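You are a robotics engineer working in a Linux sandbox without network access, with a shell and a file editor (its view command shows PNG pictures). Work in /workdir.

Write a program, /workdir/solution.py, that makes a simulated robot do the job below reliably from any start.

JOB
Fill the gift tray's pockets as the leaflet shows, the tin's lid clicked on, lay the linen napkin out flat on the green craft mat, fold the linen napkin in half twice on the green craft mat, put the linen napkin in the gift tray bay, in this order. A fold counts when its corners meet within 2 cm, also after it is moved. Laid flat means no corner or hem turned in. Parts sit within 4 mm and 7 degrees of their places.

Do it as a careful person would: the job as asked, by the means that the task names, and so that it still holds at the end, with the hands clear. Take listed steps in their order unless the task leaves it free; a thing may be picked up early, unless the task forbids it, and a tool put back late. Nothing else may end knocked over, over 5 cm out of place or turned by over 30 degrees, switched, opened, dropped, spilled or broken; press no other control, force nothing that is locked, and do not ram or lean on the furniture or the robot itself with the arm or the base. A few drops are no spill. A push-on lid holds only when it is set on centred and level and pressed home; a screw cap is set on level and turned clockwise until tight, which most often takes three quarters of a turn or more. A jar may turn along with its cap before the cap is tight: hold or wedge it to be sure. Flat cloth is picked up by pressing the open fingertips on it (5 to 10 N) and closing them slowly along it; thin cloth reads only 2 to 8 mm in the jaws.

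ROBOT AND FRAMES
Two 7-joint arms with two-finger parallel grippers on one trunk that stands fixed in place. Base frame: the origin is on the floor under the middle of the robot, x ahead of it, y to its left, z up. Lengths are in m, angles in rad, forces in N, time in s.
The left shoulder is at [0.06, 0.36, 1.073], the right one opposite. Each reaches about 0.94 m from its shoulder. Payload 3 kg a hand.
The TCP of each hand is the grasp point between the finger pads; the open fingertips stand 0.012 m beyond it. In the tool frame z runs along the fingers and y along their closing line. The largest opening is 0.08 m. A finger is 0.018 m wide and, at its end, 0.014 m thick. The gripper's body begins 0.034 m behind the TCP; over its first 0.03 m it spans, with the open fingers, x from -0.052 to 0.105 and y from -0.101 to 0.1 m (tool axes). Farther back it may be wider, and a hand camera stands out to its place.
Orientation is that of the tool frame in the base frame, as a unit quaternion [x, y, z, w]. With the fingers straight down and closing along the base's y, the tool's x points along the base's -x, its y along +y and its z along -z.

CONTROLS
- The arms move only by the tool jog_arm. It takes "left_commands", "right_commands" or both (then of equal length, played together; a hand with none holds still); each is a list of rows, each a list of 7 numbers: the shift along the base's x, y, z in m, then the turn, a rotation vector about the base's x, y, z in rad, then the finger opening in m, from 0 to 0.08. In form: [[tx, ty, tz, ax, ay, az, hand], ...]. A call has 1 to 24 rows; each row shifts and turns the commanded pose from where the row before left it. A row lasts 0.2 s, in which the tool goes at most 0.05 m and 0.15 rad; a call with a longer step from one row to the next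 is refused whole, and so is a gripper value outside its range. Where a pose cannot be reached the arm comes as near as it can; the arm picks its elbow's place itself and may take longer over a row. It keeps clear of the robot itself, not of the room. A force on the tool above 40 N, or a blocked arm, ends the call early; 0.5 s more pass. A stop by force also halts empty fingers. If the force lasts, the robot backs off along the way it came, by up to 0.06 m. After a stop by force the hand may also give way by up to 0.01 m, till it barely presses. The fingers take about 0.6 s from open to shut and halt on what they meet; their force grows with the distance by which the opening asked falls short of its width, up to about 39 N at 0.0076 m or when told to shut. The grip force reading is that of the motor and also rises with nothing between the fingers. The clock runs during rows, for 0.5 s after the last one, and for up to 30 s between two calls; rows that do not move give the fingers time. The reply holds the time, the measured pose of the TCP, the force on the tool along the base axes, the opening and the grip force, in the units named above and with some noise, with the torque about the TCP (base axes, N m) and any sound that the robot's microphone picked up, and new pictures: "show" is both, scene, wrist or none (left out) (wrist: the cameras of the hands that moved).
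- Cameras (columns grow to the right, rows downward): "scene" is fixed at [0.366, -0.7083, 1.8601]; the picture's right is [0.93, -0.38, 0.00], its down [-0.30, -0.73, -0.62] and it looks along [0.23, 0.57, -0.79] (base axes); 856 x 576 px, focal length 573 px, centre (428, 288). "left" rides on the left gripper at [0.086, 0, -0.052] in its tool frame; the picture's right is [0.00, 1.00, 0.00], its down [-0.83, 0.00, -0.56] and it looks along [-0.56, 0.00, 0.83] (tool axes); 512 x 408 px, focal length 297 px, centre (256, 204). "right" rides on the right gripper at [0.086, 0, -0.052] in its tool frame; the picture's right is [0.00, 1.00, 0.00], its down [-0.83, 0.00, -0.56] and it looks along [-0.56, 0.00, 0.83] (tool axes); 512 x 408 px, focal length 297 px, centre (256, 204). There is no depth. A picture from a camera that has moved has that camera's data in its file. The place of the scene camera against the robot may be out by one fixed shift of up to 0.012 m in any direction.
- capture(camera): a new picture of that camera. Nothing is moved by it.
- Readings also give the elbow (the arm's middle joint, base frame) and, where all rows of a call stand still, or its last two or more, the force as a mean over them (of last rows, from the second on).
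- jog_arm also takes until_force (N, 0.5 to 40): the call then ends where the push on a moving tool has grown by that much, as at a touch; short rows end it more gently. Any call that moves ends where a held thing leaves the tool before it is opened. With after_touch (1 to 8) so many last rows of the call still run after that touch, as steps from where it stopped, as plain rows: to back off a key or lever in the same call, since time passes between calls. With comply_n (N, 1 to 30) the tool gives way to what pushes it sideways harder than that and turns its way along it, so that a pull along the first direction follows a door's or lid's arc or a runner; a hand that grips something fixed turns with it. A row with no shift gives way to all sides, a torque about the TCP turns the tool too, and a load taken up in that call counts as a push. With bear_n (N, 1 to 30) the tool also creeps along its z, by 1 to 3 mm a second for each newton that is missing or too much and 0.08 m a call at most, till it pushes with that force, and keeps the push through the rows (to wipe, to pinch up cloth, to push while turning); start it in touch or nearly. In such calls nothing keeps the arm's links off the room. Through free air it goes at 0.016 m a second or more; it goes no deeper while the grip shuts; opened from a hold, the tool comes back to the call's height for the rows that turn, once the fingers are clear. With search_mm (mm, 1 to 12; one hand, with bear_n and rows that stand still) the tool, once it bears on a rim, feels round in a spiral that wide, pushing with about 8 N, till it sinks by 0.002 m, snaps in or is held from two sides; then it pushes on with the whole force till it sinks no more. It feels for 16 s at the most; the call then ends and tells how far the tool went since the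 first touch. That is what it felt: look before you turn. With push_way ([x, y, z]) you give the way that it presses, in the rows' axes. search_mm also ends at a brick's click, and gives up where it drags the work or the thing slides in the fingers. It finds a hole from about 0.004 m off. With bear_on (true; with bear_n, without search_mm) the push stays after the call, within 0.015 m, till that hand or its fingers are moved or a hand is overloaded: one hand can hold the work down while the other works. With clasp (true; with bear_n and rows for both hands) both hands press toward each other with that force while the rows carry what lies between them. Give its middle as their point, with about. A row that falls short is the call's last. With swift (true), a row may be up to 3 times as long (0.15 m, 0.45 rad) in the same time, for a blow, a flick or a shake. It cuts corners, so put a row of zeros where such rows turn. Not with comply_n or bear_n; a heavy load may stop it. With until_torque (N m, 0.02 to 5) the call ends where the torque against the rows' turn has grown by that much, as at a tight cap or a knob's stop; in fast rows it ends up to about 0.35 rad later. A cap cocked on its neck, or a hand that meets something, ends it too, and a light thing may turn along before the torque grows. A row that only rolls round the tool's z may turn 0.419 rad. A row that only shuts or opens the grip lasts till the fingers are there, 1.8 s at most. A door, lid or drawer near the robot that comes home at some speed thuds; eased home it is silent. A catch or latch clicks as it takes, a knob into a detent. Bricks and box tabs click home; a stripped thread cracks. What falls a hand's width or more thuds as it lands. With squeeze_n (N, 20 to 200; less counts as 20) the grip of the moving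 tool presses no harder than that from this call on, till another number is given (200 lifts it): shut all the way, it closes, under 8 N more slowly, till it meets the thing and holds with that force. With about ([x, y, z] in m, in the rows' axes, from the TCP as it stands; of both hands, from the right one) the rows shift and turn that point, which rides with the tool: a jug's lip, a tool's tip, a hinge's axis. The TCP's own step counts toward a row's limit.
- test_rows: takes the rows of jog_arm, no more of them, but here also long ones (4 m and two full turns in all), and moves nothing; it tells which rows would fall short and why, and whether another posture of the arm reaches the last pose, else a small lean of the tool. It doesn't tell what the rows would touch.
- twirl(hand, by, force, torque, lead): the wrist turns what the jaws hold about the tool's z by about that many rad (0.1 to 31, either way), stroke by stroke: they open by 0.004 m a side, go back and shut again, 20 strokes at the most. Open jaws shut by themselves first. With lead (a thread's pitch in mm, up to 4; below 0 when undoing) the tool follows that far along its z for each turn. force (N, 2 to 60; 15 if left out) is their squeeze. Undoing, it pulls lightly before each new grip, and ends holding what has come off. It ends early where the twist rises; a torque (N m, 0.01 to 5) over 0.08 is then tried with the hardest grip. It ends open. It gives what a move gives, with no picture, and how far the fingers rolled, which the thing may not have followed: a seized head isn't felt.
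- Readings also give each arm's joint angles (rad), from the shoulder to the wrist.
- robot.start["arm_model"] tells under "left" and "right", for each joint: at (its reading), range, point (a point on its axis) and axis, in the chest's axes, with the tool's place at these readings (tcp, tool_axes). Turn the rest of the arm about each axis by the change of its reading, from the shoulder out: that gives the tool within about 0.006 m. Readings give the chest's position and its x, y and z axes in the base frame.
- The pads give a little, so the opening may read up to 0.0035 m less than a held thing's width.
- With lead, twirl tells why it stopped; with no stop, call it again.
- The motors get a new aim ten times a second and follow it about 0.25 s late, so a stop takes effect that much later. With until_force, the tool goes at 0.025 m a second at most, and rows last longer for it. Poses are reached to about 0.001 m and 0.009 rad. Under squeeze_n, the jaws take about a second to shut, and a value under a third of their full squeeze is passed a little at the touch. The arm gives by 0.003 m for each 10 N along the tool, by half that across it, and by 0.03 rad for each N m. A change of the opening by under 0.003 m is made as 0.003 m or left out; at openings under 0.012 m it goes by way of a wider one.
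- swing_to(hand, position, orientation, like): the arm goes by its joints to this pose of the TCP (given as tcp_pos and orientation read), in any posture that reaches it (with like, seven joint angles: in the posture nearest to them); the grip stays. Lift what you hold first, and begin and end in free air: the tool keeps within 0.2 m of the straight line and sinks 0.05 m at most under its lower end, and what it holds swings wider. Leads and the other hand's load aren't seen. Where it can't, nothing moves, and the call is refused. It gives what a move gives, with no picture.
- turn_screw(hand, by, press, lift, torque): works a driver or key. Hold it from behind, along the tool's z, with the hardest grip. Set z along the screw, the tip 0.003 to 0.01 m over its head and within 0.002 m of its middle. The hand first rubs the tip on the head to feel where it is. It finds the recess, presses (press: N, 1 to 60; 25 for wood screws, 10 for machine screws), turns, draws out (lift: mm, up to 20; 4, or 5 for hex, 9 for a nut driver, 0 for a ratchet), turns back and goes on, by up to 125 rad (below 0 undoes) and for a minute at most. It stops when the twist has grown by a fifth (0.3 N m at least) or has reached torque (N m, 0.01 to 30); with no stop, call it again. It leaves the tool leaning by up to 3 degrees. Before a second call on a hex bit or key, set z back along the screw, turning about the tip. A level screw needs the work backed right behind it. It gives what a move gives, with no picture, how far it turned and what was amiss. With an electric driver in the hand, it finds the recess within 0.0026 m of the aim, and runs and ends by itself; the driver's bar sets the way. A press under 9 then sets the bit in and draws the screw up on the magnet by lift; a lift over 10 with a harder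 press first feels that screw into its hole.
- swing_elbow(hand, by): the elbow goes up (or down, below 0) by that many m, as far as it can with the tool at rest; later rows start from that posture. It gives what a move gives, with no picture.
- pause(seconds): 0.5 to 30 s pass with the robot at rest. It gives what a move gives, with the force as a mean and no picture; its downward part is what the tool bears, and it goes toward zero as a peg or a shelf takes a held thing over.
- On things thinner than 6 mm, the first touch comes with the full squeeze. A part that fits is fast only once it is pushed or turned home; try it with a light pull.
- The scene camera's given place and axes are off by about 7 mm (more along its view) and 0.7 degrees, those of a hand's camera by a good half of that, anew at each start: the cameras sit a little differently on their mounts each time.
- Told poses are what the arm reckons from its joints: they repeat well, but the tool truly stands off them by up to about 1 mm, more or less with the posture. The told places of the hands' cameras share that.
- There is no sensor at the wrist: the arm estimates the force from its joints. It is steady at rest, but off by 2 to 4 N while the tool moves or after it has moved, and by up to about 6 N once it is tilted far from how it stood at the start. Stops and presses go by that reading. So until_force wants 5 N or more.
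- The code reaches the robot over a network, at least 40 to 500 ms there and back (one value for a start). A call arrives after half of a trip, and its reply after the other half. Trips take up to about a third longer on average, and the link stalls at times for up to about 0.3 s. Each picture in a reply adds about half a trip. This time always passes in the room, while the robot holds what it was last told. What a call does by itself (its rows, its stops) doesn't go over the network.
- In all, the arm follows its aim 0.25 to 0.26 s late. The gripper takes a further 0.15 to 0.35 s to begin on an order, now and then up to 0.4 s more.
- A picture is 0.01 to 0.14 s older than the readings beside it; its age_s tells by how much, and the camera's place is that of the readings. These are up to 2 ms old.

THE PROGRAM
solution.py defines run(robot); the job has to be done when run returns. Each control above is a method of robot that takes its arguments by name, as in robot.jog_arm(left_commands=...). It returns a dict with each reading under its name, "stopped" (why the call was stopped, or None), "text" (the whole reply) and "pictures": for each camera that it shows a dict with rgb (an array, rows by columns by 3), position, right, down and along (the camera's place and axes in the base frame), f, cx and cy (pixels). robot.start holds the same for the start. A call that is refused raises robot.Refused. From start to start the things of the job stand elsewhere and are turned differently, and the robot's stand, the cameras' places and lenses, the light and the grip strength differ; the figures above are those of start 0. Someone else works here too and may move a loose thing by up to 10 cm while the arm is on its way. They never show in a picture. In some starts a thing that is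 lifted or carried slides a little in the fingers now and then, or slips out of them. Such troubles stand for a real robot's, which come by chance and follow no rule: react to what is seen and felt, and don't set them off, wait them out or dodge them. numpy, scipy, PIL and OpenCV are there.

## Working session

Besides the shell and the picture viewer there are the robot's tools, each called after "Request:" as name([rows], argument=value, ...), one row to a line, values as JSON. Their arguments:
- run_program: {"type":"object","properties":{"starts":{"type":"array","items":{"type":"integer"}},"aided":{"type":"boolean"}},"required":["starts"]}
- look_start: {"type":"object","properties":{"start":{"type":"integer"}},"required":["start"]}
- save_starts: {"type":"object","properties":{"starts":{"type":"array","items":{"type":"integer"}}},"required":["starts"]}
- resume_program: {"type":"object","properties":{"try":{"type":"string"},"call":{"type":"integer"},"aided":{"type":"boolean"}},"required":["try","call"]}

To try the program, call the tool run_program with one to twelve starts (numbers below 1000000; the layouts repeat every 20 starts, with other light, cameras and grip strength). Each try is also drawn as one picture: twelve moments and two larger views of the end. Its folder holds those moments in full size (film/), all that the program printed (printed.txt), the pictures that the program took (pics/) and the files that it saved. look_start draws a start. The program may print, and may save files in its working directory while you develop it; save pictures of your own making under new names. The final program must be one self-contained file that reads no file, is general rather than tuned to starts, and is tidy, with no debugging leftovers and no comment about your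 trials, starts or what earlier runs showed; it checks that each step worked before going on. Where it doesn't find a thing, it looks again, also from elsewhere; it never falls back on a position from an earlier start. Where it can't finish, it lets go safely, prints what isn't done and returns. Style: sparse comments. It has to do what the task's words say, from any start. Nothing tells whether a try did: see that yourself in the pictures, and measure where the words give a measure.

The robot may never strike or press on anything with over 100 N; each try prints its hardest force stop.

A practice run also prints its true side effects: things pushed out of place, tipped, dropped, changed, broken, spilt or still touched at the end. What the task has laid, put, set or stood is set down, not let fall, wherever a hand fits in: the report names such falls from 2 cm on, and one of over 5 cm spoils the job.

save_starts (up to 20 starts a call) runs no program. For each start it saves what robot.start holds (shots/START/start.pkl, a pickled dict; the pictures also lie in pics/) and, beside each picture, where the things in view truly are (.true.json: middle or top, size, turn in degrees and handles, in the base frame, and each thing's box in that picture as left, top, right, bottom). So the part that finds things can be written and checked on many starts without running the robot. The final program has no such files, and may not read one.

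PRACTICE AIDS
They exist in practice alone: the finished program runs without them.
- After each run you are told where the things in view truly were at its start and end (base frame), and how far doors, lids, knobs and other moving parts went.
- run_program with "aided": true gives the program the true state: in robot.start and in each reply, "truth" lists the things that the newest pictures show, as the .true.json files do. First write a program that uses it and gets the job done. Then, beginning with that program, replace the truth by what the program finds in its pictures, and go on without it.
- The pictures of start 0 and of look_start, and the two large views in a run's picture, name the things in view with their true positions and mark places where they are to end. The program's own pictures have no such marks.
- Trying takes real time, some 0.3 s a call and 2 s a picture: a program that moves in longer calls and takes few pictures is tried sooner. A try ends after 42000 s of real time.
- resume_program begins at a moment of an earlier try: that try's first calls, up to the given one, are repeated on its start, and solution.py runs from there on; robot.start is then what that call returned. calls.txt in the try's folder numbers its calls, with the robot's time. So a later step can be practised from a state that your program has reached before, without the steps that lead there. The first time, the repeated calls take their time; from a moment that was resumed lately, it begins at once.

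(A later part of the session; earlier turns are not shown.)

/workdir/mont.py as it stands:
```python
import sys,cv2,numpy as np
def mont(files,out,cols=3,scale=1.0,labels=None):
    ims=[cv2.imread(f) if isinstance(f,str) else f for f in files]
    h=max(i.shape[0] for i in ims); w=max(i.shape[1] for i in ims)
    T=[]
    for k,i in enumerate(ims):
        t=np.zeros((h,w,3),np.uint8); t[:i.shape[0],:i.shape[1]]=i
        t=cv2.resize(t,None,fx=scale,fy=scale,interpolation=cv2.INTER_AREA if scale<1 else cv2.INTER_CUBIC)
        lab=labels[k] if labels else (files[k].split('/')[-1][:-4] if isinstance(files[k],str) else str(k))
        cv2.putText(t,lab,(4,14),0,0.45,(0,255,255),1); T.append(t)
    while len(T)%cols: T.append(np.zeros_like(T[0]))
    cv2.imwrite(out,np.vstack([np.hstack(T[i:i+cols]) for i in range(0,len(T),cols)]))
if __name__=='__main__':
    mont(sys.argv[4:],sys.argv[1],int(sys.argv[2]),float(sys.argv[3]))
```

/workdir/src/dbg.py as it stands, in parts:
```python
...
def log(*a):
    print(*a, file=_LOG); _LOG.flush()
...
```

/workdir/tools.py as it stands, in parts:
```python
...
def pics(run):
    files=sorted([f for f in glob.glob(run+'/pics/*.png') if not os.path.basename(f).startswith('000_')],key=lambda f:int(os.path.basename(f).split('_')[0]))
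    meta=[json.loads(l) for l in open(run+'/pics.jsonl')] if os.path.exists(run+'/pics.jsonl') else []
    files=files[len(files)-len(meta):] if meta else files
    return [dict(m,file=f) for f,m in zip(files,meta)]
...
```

```bash
cd /workdir; grep -n "def \|\"\"\"" src/cloth_old.py src/xlib.py src/xlib2.py | head -120; cat src/x17.py src/x21.py
```

```text
src/cloth_old.py:10:def stance(hand, xy, yaw, floor=MAT):
src/cloth_old.py:11:    """The pose that sets both fingertips down at xy, or None where it is out of reach."""
src/cloth_old.py:20:def easy_yaw(hand, xy, yaw, period=np.pi):
src/cloth_old.py:25:def in_reach(hand, pos):
src/cloth_old.py:30:    """Where and how a hand pinches; slide is the way it goes while it shuts."""
src/cloth_old.py:32:    def __init__(self, hand, xy, yaw, opening=BITE, slide=(0, 0), floor=MAT):
src/cloth_old.py:38:def corner_pinch(hand, corner, edge, yaw=None, along=0.0):
src/cloth_old.py:39:    """Closes along one edge of a corner, with that edge between the fingertips."""
src/cloth_old.py:48:    """The work on the napkin."""
src/cloth_old.py:50:    def __init__(self, rig):
src/cloth_old.py:53:    def spot(self, x, y):
src/cloth_old.py:54:        """A place given from the near right corner of the napkin's place on the mat."""
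src/cloth_old.py:59:    def view_from(self, xy, height, hand="left"):
src/cloth_old.py:68:    def find_mat(self, views):
src/cloth_old.py:84:    def outline(self, view, z=MAT + 0.002):
src/cloth_old.py:91:    def survey(self, xy, height=0.44):
src/cloth_old.py:102:    def move(self, *stations, **options):
src/cloth_old.py:107:    def park(self):
src/cloth_old.py:112:    def set_down(self, poses):
src/cloth_old.py:113:        """Lowers fingertips on to cloth; many layers may stop them early."""
src/cloth_old.py:120:    def pinch(self, *pinches, above=0.05):
src/cloth_old.py:133:    def check(self, *hands):
src/cloth_old.py:138:    def drop(self, *hands):
src/cloth_old.py:142:    def bar(self, right, z, angle, width, yaws):
src/cloth_old.py:143:        """Both hands on a level line; the left one stands across the heading angle from the right one."""
src/cloth_old.py:150:    def swing(self, right, z, angle, width, yaws):
src/cloth_old.py:151:        """Stations from where both hands are to a bar."""
src/cloth_old.py:165:    def draw(self, x0, x1, y, width, yaws, top, low):
src/cloth_old.py:166:        """Lifts the cloth with both hands, then draws it over the mat from x0 to x1."""
src/cloth_old.py:181:    def shake(self, hands):
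src/cloth_old.py:185:    def spread(self, places, yaw, floor=MAT):
src/cloth_old.py:186:        """Sets both pinches down and opens them along the held edge."""
src/cloth_old.py:197:    def trail(self):
src/cloth_old.py:198:        """The left hand draws the cloth over the mat; gives the outline of the end that trails."""
src/cloth_old.py:211:    def let_go(self, hand):
src/cloth_old.py:216:    def gather(self, shape):
src/cloth_old.py:217:        """From any heap to two neighbouring corners in the hands."""
src/cloth_old.py:275:    def take_near_edge(self, shape):
src/cloth_old.py:287:    def lay(self, shape):
src/xlib.py:6:def ori(yaw=0,pitch=0,roll=0):
src/xlib.py:10:    def __init__(s,robot):
src/xlib.py:14:    def upd(s,rep):
src/xlib.py:16:    def pose(s,h):
src/xlib.py:18:    def rows(s,rows,**kw):
src/xlib.py:25:    def path(s,way,v=0.045,w=0.14,**kw):
src/xlib.py:41:    def go(s,h,p=None,R=None,g=None,**kw):
src/xlib.py:43:    def cap(s,c):
src/xlib.py:45:    def T(s):
src/xlib.py:47:    def nap(s):
src/xlib.py:51:    def pinch(s,h,g0,n=6,bear=7):
src/xlib.py:57:def which(robot):
src/xlib.py:60:def cam_pose(cam,R):
src/xlib2.py:4:def status():
src/xlib2.py:6:def gaps():
src/xlib2.py:9:    def __init__(self, rig, angle):
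src/xlib2.py:11:def setup(robot, M):
src/xlib2.py:16:def watch(rig, target, azimuth=60, dist=0.33, pitch=25, hand='right'):
src/xlib2.py:17:    """aim a camera at target, looking along azimuth and pitch degrees down"""
src/xlib2.py:21:def guarded(f):
src/xlib2.py:22:    def run(robot):
src/xlib2.py:27:def above(nap, P):
src/xlib2.py:29:def drag(nap, xy, shift, yaw, opening=0.06, hand='left'):
src/xlib2.py:32:def nip(nap, P, step=0.006):
src/xlib2.py:42:def turn(nap, xy, yaw, path):
src/xlib2.py:49:def corners_pinch(nap, r, l, into, bite, lap, inset=(0.008, 0.008)):
src/xlib2.py:62:def zfold(nap, hold, hem, angle, taken, floor, pairs):
src/xlib2.py:73:    def st(d, z): return {h: (p[0] + at(way * (taken[h] - t), 0), p[1]) for h, p in hold.station(mid + way * (t + d), TOUCH + floor + z, angle).items()}
src/xlib2.py:77:def yfold(nap, hold, hem, angle, taken, low_z, pairs):
src/xlib2.py:88:    def st(d, z, g=None): return {h: (p[0] + at(way * (taken[h] - t), 0), p[1], g) for h, p in hold.station(mid + way * (t + d), TOUCH + z + 0.007 * np.sin(hold.lean) - TIPS * (1 - np.cos(hold.lean)), angle).items()}
VAR = {}
for i, k in enumerate([3, 13, 0, 10, 8, 5, 1, 9, 14, 4, 11, 6]):
    VAR[k] = dict(lap=[0.012, 0.018][i % 2], back=[0.02, 0.032][(i // 2) % 2], b1=[0.06, 0.078][(i // 3) % 2], f2=['two', 'one', 'two'][i % 3], t=['T2', 'T3'][(i // 2 + i) % 2])
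VAR[3]['f2'] = 'one'
def mirror(p, a, b):
    n = across(unit(b - a)); return p - 2 * ((p - a) @ n) * n
def crease_loop(nap, pairs, make, line_of, bite):
    rig = nap.rig
    for k in range(4):
        P = make(); nap.hover(P[::-1], 0.04); nap.nip(*P)
        for p in P: rig.look(p.hand)
        a, b = line_of(P); c = own()[:, :2]; u = unit(b - a)
        e = np.array([mirror(c[i].mean(0), a, b) - c[j].mean(0) for i, j in pairs]); e = np.stack([e @ across(u), e @ u], 1)
        print('e', np.int32(e * 1000).tolist(), end=' '); log('e', e)
        held = all(nap.holds(p.hand) for p in P)
        if not held: print('miss', end=' ')
        if held and (k == 3 or (k > 0 and norm(e, axis=1).max() < 0.007)): return P
        op = np.linspace(0.014, bite - 0.025, 6)
        rig.play({p.hand: [[0, 0, 0, 0, 0, 0.02 * (-1) ** i, o] for i, o in enumerate(op)] for p in P}); rig.grip.update({p.hand: op[-1] for p in P})
        rig.travel({p.hand: (rig.pos(p.hand) + UP * 0.03,) for p in P} | {'pace': 0.012})
        for p in P: rig.look(p.hand)
    raise Trouble('no crease grip')
def fold1(nap, shape):
    rig = nap.rig; tag('F1'); X = heading(nap.mat.yaw); c = own()[:, :2]; q = shape.quadrangle()
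    idx = [int(np.argmin(norm(c - p, axis=1))) for p in q]
    def make():
        q = own()[idx, :2]; r, l = (q[0] + q[1]) / 2, (q[2] + q[3]) / 2; line = unit(l - r)
        return [side_pinch(h, m + s * line * 0.012, s * line, V['b1']) for h, m, s in (('left', l, -1), ('right', r, 1))]
    crease_loop(nap, [([idx[0]], [idx[1]]), ([idx[3]], [idx[2]])], make, lambda P: (rig.pos('right')[:2], rig.pos('left')[:2]), V['b1'])
    nap.drape(Hold(rig, squared=False), nap.place.world([max(0.04, 0.42 - nap.place.centre[0]), 0.18]), -X, nap.mat.yaw + SQUARE, V['b1'], 0.003)
    nap.park(); tag('o1'); shape = nap.survey(nap.place.world([0.13, 0.185]), 0.4); print('F1', end=' '); gaps(2)
    return shape, (idx[:2], idx[2:])
def fold2(nap, shape, pair):
    rig = nap.rig; X = heading(nap.mat.yaw); bite = 0.078; angle = nap.mat.yaw + SQUARE
    ends = lambda: [own()[p, :2].mean(0) for p in pair]
    r, l = ends(); tag('W'); mid = shape.centre; turn = wrap(nap.mat.yaw + np.pi - bearing(l - r))
    nap.shove(mid, bearing(l - r) - SQUARE, [(nap.place.world([0.185, 0.19]), 0.3 * turn), (nap.place.world([0.185, 0.17]), 0.7 * turn), (nap.place.world([0.17, 0.085 if nap.place.centre[1] > 0.2 else 0.1]), turn)])
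    tag('o1b'); shape = nap.survey(nap.place.world([0.17, 0.1]), 0.4); print('W', end=' '); gaps(2)
    q = shape.quadrangle(); width = norm(q[2] + q[3] - q[0] - q[1]) / 2; log('width', width); tag('F2')
    lean = float(np.arcsin(max(0.262 - (width - 0.03), 0) / 0.38))
    def make():
        far, near = ends(); m = (far + near) / 2; n = -across(unit(far - near))
        if V['f2'] == 'one':
            return [Pinch('left', m + n * 0.075, easy_yaw('left', m, bearing(n), 2 * np.pi), bite, floor=MAT + 0.001)]
        return [Pinch(h, m + n * d, easy_yaw(h, m, bearing(s * n), 2 * np.pi), bite, floor=MAT + 0.001, lean=lean) for h, d, s in (('left', 0.016, 1), ('right', width - 0.016, -1))]
    if V['f2'] == 'one':
        crease_loop(nap, [pair], make, lambda P: (rig.pos('left')[:2] + 0.1 * heading(P[0].yaw), rig.pos('left')[:2]), bite)
        hold = Hold(rig, angle=rig.yaw('left') + np.pi)
    else:
        crease_loop(nap, [pair], make, lambda P: (rig.pos('right')[:2], rig.pos('left')[:2]), bite)
        hold = Hold(rig, squared=False, lean=lean)
    nap.drape(hold, nap.place.world([max(0.04, 0.42 - nap.place.centre[0]), 0.11]), -X, angle, bite, 0.006)
    nap.park(); tag('o2'); shape = nap.survey(nap.place.world([0.13, 0.11]), 0.3); print('F2', V['f2'], end=' '); gaps()
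    return shape
def stow(nap, shape):
    rig = nap.rig; tag('T'); bay = nap.tray.world([0, 0.04]); X = heading(nap.mat.yaw); q = shape.quadrangle()
    if q is None: raise Trouble('no quad')
    r, l, way = (q[0], q[3], -X) if V['t'] == 'T2' else (q[1], q[2], X)
    out = across(unit(l - r)) * np.sign(across(unit(l - r)) @ way); inset = 0.02
    nap.pinch(Pinch('left', (r + l) / 2 - out * inset, bearing(l - r) - SQUARE, 0.07, floor=MAT + 0.003))
    hold = Hold(rig, angle=bearing(l - r)); hang = 0.16 - inset; end = bay + way * (0.08 - inset); angle = nap.mat.yaw + SQUARE
    nap.move({'left': (at(rig.pos('left')[:2] - way * 0.05, TOUCH + hang + 0.07),)}, pace=0.03)
    nap.draw(hold, end, way, angle, [(-hang - 0.03, hang + 0.07), (-hang - 0.015, hang + 0.01), (-0.08, 0.08), (-0.02, 0.04), (0.005, 0.028)])
    nap.spread(nap.stances(hold, end, angle, 0.745 + 0.004), (0, 0), 0.078)
    tag('o3'); nap.survey(bay, 0.3); print(V['t'], end=' '); gaps()
@guarded
def run(robot):
    V.update(VAR[which(robot)]); log(V); rig, nap = begin(robot)
    shape = nap.flatten(nap.mat.world([0.09, -0.41])); print('@%d' % rig.ncall, end=' ')
    stow(nap, fold2(nap, *fold1(nap, shape)))
SIGN = {'left': 1, 'right': -1}
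OTHER = {'left': 'right', 'right': 'left'}
def aslant(hand, pitch):
    return upright(SIGN[hand] * SQUARE + (hand == 'right') * np.radians(np.clip(-pitch - 10, 0, 40) / 2), -np.radians(90 + pitch))
VAR = {}
for i, k in enumerate([3, 13, 0, 10, 8, 5, 1, 9, 14, 4, 11, 6]):
    VAR[k] = dict(p=['top', 'end'][i % 2], depth=[0.012, 0.018, 0.025][i % 3], sq=[200, 20][(i // 2) % 2])
def top_grab(nap, shape):
    rig = nap.rig; xy = shape.centre
    yaw = easy_yaw('left', xy, 0.0); st = stance('left', xy, yaw)
    nap.move(*rig.route('left', st[0] + UP * 0.1, yaw, st[2], 0.04))
    for z in (0.045, 0.03, 0.015, 0.004):
        rig.travel({'left': (st[0] + UP * z, None, 0.04), 'pace': 0.015}, {'left': (None, None, 0.0)}, squeeze_n=V['sq'])
        log('top', z, rig.width('left'))
        if nap.holds('left'): print('top', z, rig.width('left'), end=' '); return
        rig.go('left', grip=0.04)
    raise Trouble('no grab')
def ready(nap, hand, S, z):
    rig = nap.rig; s = SIGN[hand]; p = at(S + [0, s * 0.24], z)
    if abs(rig.rot(hand).apply([0, 1, 0])[0]) < 0.8:
        nap.move(*rig.route(hand, at(S + [0, s * 0.36], 1.1), s * 1.3, np.radians(-20), 0.05))
    nap.move({hand: (at(S + [0, s * 0.28], max(z, 1.05)), aslant(hand, -10), 0.05)}, {hand: (p, aslant(hand, 34))})
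def take(nap, hand, tip, way, opening=0.05):
    rig = nap.rig; s = SIGN[hand]; goal = tip + way * V['depth']; z = aslant(hand, 34).apply(UP)
    nap.move({hand: (goal - z * 0.06 - UP * 0.01, None, opening)}, pace=0.03); rig.look(hand)
    c = own(); tip = c[np.argmin(norm(c - tip, axis=1))]; goal = tip + way * V['depth']
    nap.move({hand: (goal,)}, pace=0.015); rig.look(hand)
    rig.travel({hand: (None, None, 0.0)}, squeeze_n=V['sq']); rig.look(hand)
    c = own(); print('w%.4f' % rig.width(hand), 'd%d' % (1000 * norm(c - rig.pos(hand), axis=1).min()), end=' ')
def level(nap, hand, S, z, apart, pitch):
    rig = nap.rig; o = OTHER[hand]; s = SIGN[hand]; a, b = rig.pos(hand), rig.pos(o); mid = (a + b) / 2; r0 = norm(a - b) / 2; st = []
    r1 = rig.rot(o); w = (aslant(o, pitch) * r1.inv()).as_rotvec(); d0 = unit(a - b)
    for t in np.arange(1, 9) / 8:
        d = unit(d0 * np.cos(SQUARE * t) + np.array([0, s, 0]) * np.sin(SQUARE * t)); r = r0 + (apart / 2 - r0) * t; m = mid + (at(S, z) - mid) * t
        st.append({hand: (m + d * r, aslant(hand, 34 + (pitch - 34) * t)), o: (m - d * r, Rot.from_rotvec(w * t) * r1)})
    nap.move(*st, pace=0.03)
def swap(nap, hand, S, top, pitch):
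    rig = nap.rig; o = OTHER[hand]
    level(nap, hand, S, 1.33, 0.22, -50); rig.look(hand); rig.look(o)
    nap.move({o: (None, None, 0.05), 'rows': 2}, {o: (at(S + [0, SIGN[o] * 0.24], 1.3),)})
    nap.move({hand: (at(S, top), aslant(hand, pitch))}, pace=0.025)
def hang(nap, hand):
    c = own(); p = nap.rig.pos(hand); print('h', np.int32(np.sort(p[2] - c[:, 2]) * 1000).tolist(), end=' ')
    return c[np.argmin(c[:, 2])]
@guarded
def run(robot):
    V.update(VAR[which(robot)]); log(V); print(list(V.values())[-3:], end=' '); rig, nap = begin(robot)
    S = np.array([0.48, float(np.clip(nap.mat.centre[1] - 0.2, 0.12, 0.17))])
    tag('o'); shape = nap.survey(nap.mat.world([0.09, -0.41]))
    tag('P')
    if V['p'] == 'top': top_grab(nap, shape)
    else: nap.pinch(nap.loose_end(shape), above=0.08)
    nap.move({'left': (at(rig.pos('left')[:2] + [-0.03, 0.03], 1.15),)}, pace=0.035)
    nap.move(*rig.route('left', at(S, 1.36), SQUARE, np.radians(-35)), pace=0.035)
    tag('A'); ready(nap, 'right', S, 1.03); rig.look('right'); tip = hang(nap, 'left')
    nap.move({'left': (rig.pos('left') + UP * (1.02 - tip[2]),)}, {'rows': 4}, pace=0.02)
    nap.move({'right': (rig.pos('right') + [0.1, 0.04, 0],)}); rig.look('right'); c = own()
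    take(nap, 'right', c[np.argmin(c[:, 2])], UP)
    swap(nap, 'right', S, 1.43, -30)
    tag('C'); ready(nap, 'left', S, 1.0); rig.look('left'); tip = hang(nap, 'right')
    nap.move({'left': (rig.pos('left') + [0.1, -0.04, 0],)}); rig.look('left'); c = own()
    take(nap, 'left', c[np.argmin(c[:, 2])], UP)
    swap(nap, 'left', S, 1.36, -90)
    tag('B'); ready(nap, 'right', S, 1.05); rig.look('right'); hang(nap, 'left'); seen = []
    for yaw in (45, 0, -45, -90, -135, -180):
        nap.move({'left': (None, upright(np.radians(yaw)))}, {'rows': 4}); rig.look('right'); c = own(); log('cone', yaw, (c - rig.pos('left')) * 1000)
    c = own(); order = np.argsort(c[:, 2]); axis = (rig.pos('left')[:2] + c[order[0], :2]) / 2
    i = max(order[1:3], key=lambda i: norm(c[i, :2] - axis)); yaw = -np.pi + wrap(-SQUARE - bearing(c[i, :2] - axis) - np.pi) + np.pi
    yaw = yaw if yaw < np.radians(92) else (np.radians(92) if yaw < np.radians(135) else -np.pi)
    print('r', [int(1000 * norm(c[j, :2] - axis)) for j in order[1:3]], 'yaw%d' % np.degrees(yaw), end=' ')
    nap.move(*rig.route('left', rig.pos('left'), yaw, 0.0), {'rows': 5}); tag('B2'); rig.look('right')
    take(nap, 'right', own()[i], unit([0, 1, 1]), 0.03)
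    tag('lay'); nap.move(*rig.route('left', rig.pos('left'), SQUARE, 0.0))
    level(nap, 'right', S + [0, 0.03], 1.2, 0.29, -70); rig.look('left'); rig.look('right')
    hold = Hold(rig, 0.335 - 1.4 * V['depth'], lean=np.radians(-15)); hold.yaws = {'left': 0.0, 'right': np.radians(-150)}
    nap.lay(hold, nap.place.world([0.012, SIDE / 2]), -heading(nap.mat.yaw), SIDE - 0.01); rig.look('left'); rig.look('right')
    nap.drop(*HANDS); nap.park(); tag('o2'); nap.survey(nap.place.world([0.17, 0.19])); status()
```

```bash
cd /workdir; diff src/cloth_v6.py src/cloth.py; cat > an6.py <<'E'
import sys,glob,re,numpy as np
from tools import *
for r in sorted(sum([glob.glob('runs/'+x) for x in sys.argv[1].split(',')],[])):
    P=pics(r); idx=[i for i,p in enumerate(P) if p['tag']=='F1']
    if not idx: continue
    def own(p):
        n=[t for t in p['truth'] or [] if t['name']=='linen napkin']
        return np.array(n[0]['own_corners']) if n else None
    c0=own(P[idx[0]-1]); m=c0.mean(0)
    o=[int(np.argmax((c0-m)[:,:2]@d)) for d in ([-1,-1],[1,-1],[1,1],[-1,1])]
    nS=sum(1 for l in open(r+'/log.txt').read().split('## F1')[0].split('## lay')[-1].splitlines() if l=='## S')
    print(r,'smooths',nS,'flat',((c0[o]-m)[:,:2]*1000).round().astype(int).tolist())
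    for i in idx+[idx[-1]+1]:
        p=P[i]; c=own(p)
        if c is None: continue
        print('   ',p['tag'],p['cam'][0],'w',p['state'][p['cam']+'_grip_width'],'tcp',((np.array(p['state'][p['cam']+'_tcp_pos'])-m)*1000).round().astype(int).tolist(),((c[o]-c0[o])*1000).round().astype(int).tolist() if i<idx[0]+2 else ('gapR',((c[o[1]]-c[o[0]])*1000).round().astype(int).tolist(),'gapL',((c[o[2]]-c[o[3]])*1000).round().astype(int).tolist(), 'z',((c[o][:,2]-0.742)*1000).round().astype(int).tolist()))
E
python3 an6.py '036*,037*'
```

```text
78,79c78,80
<     def __init__(self, rig, tray):
<         self.rig, self.tray, self.mat, self.place, self.spot = rig, tray, None, None, None
---
>     def __init__(self, rig, tray, brown):
>         self.rig, self.tray, self.brown = rig, tray, brown
>         self.mat, self.place, self.spot = None, None, None
89a91
>         rig.untwist("left")
112c114
<         mask = napkin_pixels(view, self.mat)
---
>         mask = napkin_pixels(view, self.mat, self.brown)
146a149
>         """Takes the right hand out of the way, past the left one if need be."""
148,149c151,157
<         pos = rig.pos("right")
<         rig.travel({"right": (at(pos, max(pos[2], 0.88)),)}, *rig.route("right", at([0.40, self.tray.centre[1] - 0.32], 1.02), 0.3, 0.0))
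---
>         for _ in range(3):
>             pos = rig.pos("right")
>             if not rig.travel({"right": (at(pos - [0, 0.03, 0], max(pos[2], 0.88)),)}, *rig.route("right", at([0.40, self.tray.centre[1] - 0.32], 1.02), 0.3, 0.0)):
>                 break
>             rig.travel(*rig.route("left", at([0.5, rig.pos("left")[1] + 0.1], max(rig.pos("left")[2], 1.1)), 0.3))
>             rig.untwist("left")
>         rig.untwist("right")
154,156c162,165
<         for p in pinches:
<             self.move(*self.rig.route(p.hand, p.pose[0] + UP * above, p.yaw, p.pose[2], p.opening))
<         self.move({p.hand: (p.pose[0] + UP * 0.016, p.pose[1]) for p in pinches} | {"pace": 0.03})
---
>         wide = 0.04 * (len(pinches) > 1)
>         for p in sorted(pinches, key=lambda p: p.hand):
>             self.move(*self.rig.route(p.hand, p.pose[0] + [0, FLANK[p.hand] * wide, above + wide / 2], p.yaw, p.pose[2], p.opening))
>         self.move(*({p.hand: (p.pose[0] + UP * z, p.pose[1]) for p in pinches} | {"pace": 0.03} for z in (0.04, 0.018)))
159c168
<     def pinch(self, *pinches, above=0.05):
---
>     def pinch(self, *pinches, above=0.05, step=0.0065, lift=True):
163c172
<         steps = int(max(p.opening for p in pinches) / 0.0065)
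---
>         steps = int(max(p.opening for p in pinches) / step)
171a181
>         if not lift: return  #DBG
462c472,474
<         turn, end = wrap(self.mat.yaw + SQUARE - angle), np.array([0.17, 0.085 if self.place.centre[1] > 0.2 else 0.1])
---
>         turn, end = wrap(self.mat.yaw + SQUARE - angle), np.array([0.17, 0.135])
>         while end[1] > 0.088 and norm(self.place.world(end - [0, 0.068]) - SHOULDER["right"][:2]) > 0.77:
>             end[1] -= 0.005
468,471c480,481
<     def second_fold(self, shape):
<         """Both hands, leaning apart, lift the strip by the middles of its long sides."""
<         tag("F2")  #DBG
<         quad, bite, way = shape.quadrangle(), V["b2"], -heading(self.mat.yaw)
---
>     def strip_pinches(self, shape):
>         quad, bite = shape.quadrangle(), V["b2"]
475,476c485,493
<         self.pinch(*(side_pinch(h, middle + FLANK[h] * half * line, -FLANK[h] * line, bite, MAT + 0.001, lean) for h in HANDS[::-1]), above=0.04)
<         crease = self.place.world([max(0.06, 0.42 - self.place.centre[0]), 0.1])
---
>         return [side_pinch(h, middle + FLANK[h] * half * line, -FLANK[h] * line, bite, MAT + 0.0037 - V["press"], lean) for h in HANDS[::-1]], lean
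> 
>     def second_fold(self, shape):
>         """Both hands, leaning apart, lift the strip by the middles of its long sides."""
>         tag("F2")  #DBG
>         bite, way = V["b2"], -heading(self.mat.yaw)
>         pinches, lean = self.strip_pinches(shape)
>         self.pinch(*pinches, above=0.04, step=V["step"])
>         crease = self.place.world([max(0.06, 0.42 - self.place.centre[0]), max(self.place.local(shape.centre)[1], 0.1)])
runs/036_start0 smooths 1 flat [[-172, -158], [164, -175], [172, 161], [-164, 172]]
    F1 r w 0.002 tcp [0, -153, 11] [[12, 4, 0], [-31, -4, 0], [-20, -4, 0], [26, 4, 0]]
    F1 l w 0.002 tcp [6, 149, 12] [[12, 4, 0], [-31, -4, 0], [-20, -4, 0], [26, 4, 0]]
    F1 l w 0.002 tcp [94, 162, 178] ('gapR', [24, -25, 36], 'gapL', [29, -21, -2], 'z', [1, 37, 16, 18])
    F1 l w 0.002 tcp [-93, 161, 17] ('gapR', [-12, -27, 7], 'gapL', [7, -19, 0], 'z', [1, 8, 1, 1])
    o1 l w 0.0796 tcp [-32, 10, 299] ('gapR', [-14, -26, 6], 'gapL', [7, -19, 0], 'z', [1, 7, 1, 1])
runs/036_start10 smooths 1 flat [[-164, -165], [170, -167], [164, 169], [-169, 164]]
    F1 r w 0.003 tcp [2, -149, 12] [[18, -2, 0], [-28, -6, -1], [-20, -5, 0], [24, 5, 1]]
    F1 l w 0.0027 tcp [-2, 150, 12] [[18, -2, 0], [-28, -6, -1], [-20, -5, 0], [24, 5, 1]]
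    F1 l w 0.0023 tcp [140, 163, 177] ('gapR', [28, -3, 3], 'gapL', [22, -1, -3], 'z', [21, 24, 14, 17])
    F1 l w 0.0023 tcp [-48, 164, 17] ('gapR', [2, -4, 2], 'gapL', [6, -3, 0], 'z', [1, 3, 1, 1])
    o1 l w 0.0802 tcp [12, 15, 299] ('gapR', [2, -4, 2], 'gapL', [7, -3, 0], 'z', [1, 3, 1, 1])
runs/036_start14 smooths 1 flat [[-171, -162], [167, -172], [169, 165], [-167, 170]]
    F1 r w 0.0025 tcp [1, -152, 12] [[22, -1, 0], [-19, 0, 0], [-21, 0, 0], [25, 3, 0]]
    F1 l w 0.0025 tcp [4, 149, 13] [[22, -1, 0], [-19, 0, 0], [-21, 0, 0], [25, 3, 0]]
    F1 l w 0.0025 tcp [136, 163, 178] ('gapR', [16, -7, 1], 'gapL', [19, -6, -1], 'z', [14, 15, 14, 15])
    F1 l w 0.0025 tcp [-52, 163, 19] ('gapR', [6, -5, 2], 'gapL', [4, -3, 0], 'z', [1, 3, 1, 1])
    o1 l w 0.08 tcp [10, 12, 302] ('gapR', [5, -5, 2], 'gapL', [4, -3, 0], 'z', [1, 3, 1, 1])
runs/036_start4 smooths 1 flat [[-166, -164], [168, -171], [167, 165], [-169, 170]]
    F1 r w 0.0048 tcp [1, -149, 11] [[23, -2, -2], [-19, 2, 0], [-23, 2, 0], [23, 1, 0]]
    F1 l w 0.0024 tcp [-2, 152, 11] [[23, -2, -2], [-19, 2, 0], [-23, 2, 0], [23, 1, 0]]
    F1 l w 0.0024 tcp [88, 164, 177] ('gapR', [12, -7, -3], 'gapL', [7, -7, 0], 'z', [17, 14, 15, 15])
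    F1 l w 0.0024 tcp [-100, 164, 16] ('gapR', [10, -4, 0], 'gapL', [3, -5, 4], 'z', [1, 1, 5, 1])
    o1 l w 0.08 tcp [-39, 12, 300] ('gapR', [9, -5, 0], 'gapL', [4, -6, 4], 'z', [1, 1, 5, 1])
runs/036_start6 smooths 1 flat [[-169, -162], [168, -171], [167, 163], [-165, 170]]
    F1 r w 0.0023 tcp [1, -150, 13] [[24, -2, 0], [-21, -1, 0], [-20, 1, 0], [23, 2, 0]]
    F1 l w 0.0023 tcp [0, 150, 12] [[24, -2, 0], [-21, -1, 0], [-20, 1, 0], [23, 2, 0]]
    F1 l w 0.0023 tcp [119, 164, 178] ('gapR', [10, -8, 2], 'gapL', [19, -6, -5], 'z', [15, 17, 14, 19])
    F1 l w 0.0023 tcp [-69, 163, 18] ('gapR', [2, -9, 1], 'gapL', [9, -7, 0], 'z', [1, 2, 1, 1])
    o1 l w 0.08 tcp [-8, 13, 301] ('gapR', [2, -8, 1], 'gapL', [8, -7, 0], 'z', [1, 2, 1, 1])
runs/036_start8 smooths 1 flat [[-164, -158], [166, -173], [167, 163], [-168, 168]]
    F1 r w 0.002 tcp [0, -149, 12] [[22, -1, 0], [-20, 2, 0], [-22, 2, 0], [23, 2, 0]]
    F1 l w 0.002 tcp [0, 151, 13] [[22, -1, 0], [-20, 2, 0], [-22, 2, 0], [23, 2, 0]]
    F1 l w 0.002 tcp [88, 164, 178] ('gapR', [8, -14, -6], 'gapL', [18, -5, 0], 'z', [22, 16, 15, 15])
    F1 l w 0.002 tcp [-98, 163, 19] ('gapR', [7, -8, 4], 'gapL', [6, -3, 0], 'z', [4, 8, 1, 1])
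    o1 l w 0.08 tcp [-37, 12, 301] ('gapR', [7, -8, 4], 'gapL', [5, -2, 0], 'z', [4, 8, 1, 1])
runs/036_start9 smooths 1 flat [[-172, -163], [165, -171], [171, 164], [-165, 170]]
    F1 r w 0.002 tcp [0, -149, 12] [[25, -1, 0], [-21, -1, 0], [-21, 1, 0], [25, 1, 0]]
    F1 l w 0.0023 tcp [4, 152, 12] [[25, -1, 0], [-21, -1, 0], [-21, 1, 0], [25, 1, 0]]
    F1 l w 0.0023 tcp [123, 166, 178] ('gapR', [11, -4, -2], 'gapL', [9, -1, -1], 'z', [15, 13, 15, 16])
    F1 l w 0.0023 tcp [-65, 166, 16] ('gapR', [5, -2, 0], 'gapL', [6, 0, 4], 'z', [1, 1, 5, 1])
    o1 l w 0.0798 tcp [-4, 14, 300] ('gapR', [5, -1, 0], 'gapL', [6, 0, 4], 'z', [1, 1, 5, 1])
runs/037_start1 smooths 1 flat [[-167, -162], [167, -172], [168, 163], [-169, 170]]
    F1 r w 0.002 tcp [1, -149, 12] [[23, 0, 0], [-18, 0, -1], [-19, 2, 0], [25, 2, 0]]
    F1 l w 0.0024 tcp [2, 152, 12] [[23, 0, 0], [-18, 0, -1], [-19, 2, 0], [25, 2, 0]]
    F1 l w 0.0024 tcp [123, 164, 178] ('gapR', [21, -10, 1], 'gapL', [11, -8, 0], 'z', [14, 15, 15, 15])
    F1 l w 0.0024 tcp [-65, 163, 18] ('gapR', [4, -8, 2], 'gapL', [3, -6, 0], 'z', [1, 3, 1, 1])
    o1 l w 0.08 tcp [-4, 11, 300] ('gapR', [4, -7, 2], 'gapL', [3, -6, 0], 'z', [1, 3, 1, 1])
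runs/037_start10 smooths 1 flat [[-168, -165], [168, -171], [166, 167], [-167, 169]]
    F1 r w 0.0049 tcp [4, -149, 13] [[63, -3, 3], [-29, 1, 0], [-28, 1, 0], [25, -3, 0]]
    F1 l w 0.0023 tcp [2, 151, 13] [[63, -3, 3], [-29, 1, 0], [-28, 1, 0], [25, -3, 0]]
    F1 l w 0.0023 tcp [135, 165, 178] ('gapR', [3, -3, -17], 'gapL', [4, 15, 16], 'z', [35, 18, 32, 16])
    F1 l w 0.0023 tcp [-53, 165, 18] ('gapR', [10, 2, 0], 'gapL', [-9, 12, 1], 'z', [1, 1, 2, 1])
    o1 l w 0.0798 tcp [8, 16, 301] ('gapR', [18, 6, 0], 'gapL', [-9, 10, 1], 'z', [1, 1, 2, 1])
runs/037_start11 smooths 1 flat [[-171, -161], [164, -170], [170, 165], [-163, 167]]
    F1 r w 0.0022 tcp [0, -151, 10] [[25, -6, 0], [-20, 0, -1], [-20, 2, 1], [26, 2, 0]]
    F1 l w 0.0025 tcp [6, 148, 10] [[25, -6, 0], [-20, 0, -1], [-20, 2, 1], [26, 2, 0]]
    F1 l w 0.0025 tcp [94, 164, 176] ('gapR', [19, 0, 3], 'gapL', [19, 2, -5], 'z', [14, 17, 14, 19])
    F1 l w 0.0025 tcp [-95, 163, 15] ('gapR', [3, -4, 6], 'gapL', [3, 2, 2], 'z', [1, 7, 3, 1])
    o1 l w 0.0797 tcp [-32, 13, 298] ('gapR', [2, -3, 6], 'gapL', [3, 1, 2], 'z', [1, 7, 3, 1])
runs/037_start14 smooths 1 flat [[-165, -160], [167, -169], [166, 167], [-167, 164]]
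    F1 r w 0.0027 tcp [4, -149, 12] [[55, -7, 0], [-32, -7, 0], [-19, -7, 0], [25, -2, 0]]
    F1 l w 0.002 tcp [2, 150, 12] [[55, -7, 0], [-32, -7, 0], [-19, -7, 0], [25, -2, 0]]
    F1 l w 0.002 tcp [136, 163, 178] ('gapR', [32, -28, -9], 'gapL', [8, 5, -3], 'z', [43, 34, 14, 17])
    F1 l w 0.002 tcp [-52, 163, 18] ('gapR', [25, -31, 0], 'gapL', [10, 5, 3], 'z', [1, 1, 4, 1])
    o1 l w 0.0795 tcp [11, 14, 301] ('gapR', [12, -35, -1], 'gapL', [8, 2, 3], 'z', [2, 1, 4, 1])
runs/037_start4 smooths 1 flat [[-171, -162], [165, -170], [169, 165], [-162, 166]]
    F1 r w 0.002 tcp [1, -149, 12] [[26, -4, 0], [-19, 0, 0], [-21, 1, 0], [27, 2, 0]]
    F1 l w 0.002 tcp [4, 147, 11] [[26, -4, 0], [-19, 0, 0], [-21, 1, 0], [27, 2, 0]]
    F1 l w 0.002 tcp [95, 162, 177] ('gapR', [16, -4, 1], 'gapL', [9, 2, -1], 'z', [15, 16, 17, 18])
    F1 l w 0.002 tcp [-94, 162, 17] ('gapR', [2, -4, 0], 'gapL', [4, 0, 6], 'z', [1, 1, 8, 2])
    o1 l w 0.0796 tcp [-34, 12, 299] ('gapR', [2, -4, 0], 'gapL', [3, 0, 5], 'z', [1, 1, 7, 2])
runs/037_start5 smooths 1 flat [[-167, -162], [169, -170], [164, 165], [-166, 169]]
    F1 r w 0.0019 tcp [1, -150, 13] [[25, -3, 0], [-20, 4, 0], [-30, 5, 0], [20, 2, 0]]
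    F1 l w 0.0022 tcp [1, 150, 13] [[25, -3, 0], [-20, 4, 0], [-30, 5, 0], [20, 2, 0]]
    F1 l w 0.0022 tcp [134, 163, 178] ('gapR', [17, 3, -4], 'gapL', [64, 10, 2], 'z', [17, 13, 36, 34])
    F1 l w 0.0022 tcp [-53, 163, 18] ('gapR', [5, -7, 0], 'gapL', [46, 1, 0], 'z', [1, 1, 1, 1])
    o1 l w 0.0799 tcp [7, 12, 301] ('gapR', [4, -7, 0], 'gapL', [47, 1, 0], 'z', [1, 1, 1, 1])
runs/037_start6 smooths 1 flat [[-174, -150], [161, -178], [171, 158], [-159, 170]]
    F1 r w 0.0021 tcp [0, -156, 12] [[12, 2, 0], [-28, -3, 0], [-20, -3, 0], [25, 7, 0]]
    F1 l w 0.0021 tcp [8, 147, 12] [[12, 2, 0], [-28, -3, 0], [-20, -3, 0], [25, 7, 0]]
    F1 l w 0.0021 tcp [126, 158, 177] ('gapR', [11, -29, 31], 'gapL', [11, -18, -1], 'z', [1, 32, 16, 17])
    F1 l w 0.0021 tcp [-63, 158, 17] ('gapR', [-31, -29, 0], 'gapL', [7, -19, 4], 'z', [1, 1, 5, 1])
    o1 l w 0.0796 tcp [-1, 5, 301] ('gapR', [-31, -29, 0], 'gapL', [7, -19, 4], 'z', [1, 1, 5, 1])
runs/037_start8 smooths 2 flat [[-172, -157], [164, -175], [171, 161], [-163, 170]]
    F1 r w 0.0023 tcp [0, -154, 12] [[10, 18, 0], [-30, -4, 0], [-15, -5, 0], [44, 19, 0]]
    F1 l w 0.0023 tcp [6, 149, 12] [[10, 18, 0], [-30, -4, 0], [-15, -5, 0], [44, 19, 0]]
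    F1 l w 0.0023 tcp [94, 158, 179] ('gapR', [28, -31, 33], 'gapL', [-3, -26, -12], 'z', [1, 34, 14, 26])
    F1 l w 0.0023 tcp [-94, 158, 18] ('gapR', [-31, -35, 0], 'gapL', [20, -30, 0], 'z', [1, 1, 1, 1])
    o1 l w 0.0796 tcp [-33, 4, 301] ('gapR', [-32, -35, 0], 'gapL', [18, -30, 0], 'z', [1, 1, 1, 1])
```

```bash
cd /workdir; cat > an7.py <<'E'
from tools import *
F=[];L=[]
for r in ['036_start0','037_start6','037_start10','037_start14','037_start4']:
    P=pics('runs/'+r); idx=[i for i,p in enumerate(P) if p['tag']=='F1']
    for i in (idx[0]-1,idx[0],idx[0]+2):
        F.append(P[i]['file']);L.append(r+' '+P[i]['tag']+P[i]['cam'][0])
mont(F,'v/a.png',3,0.9,L)
E
python3 an7.py
```

```text
(no output)
```

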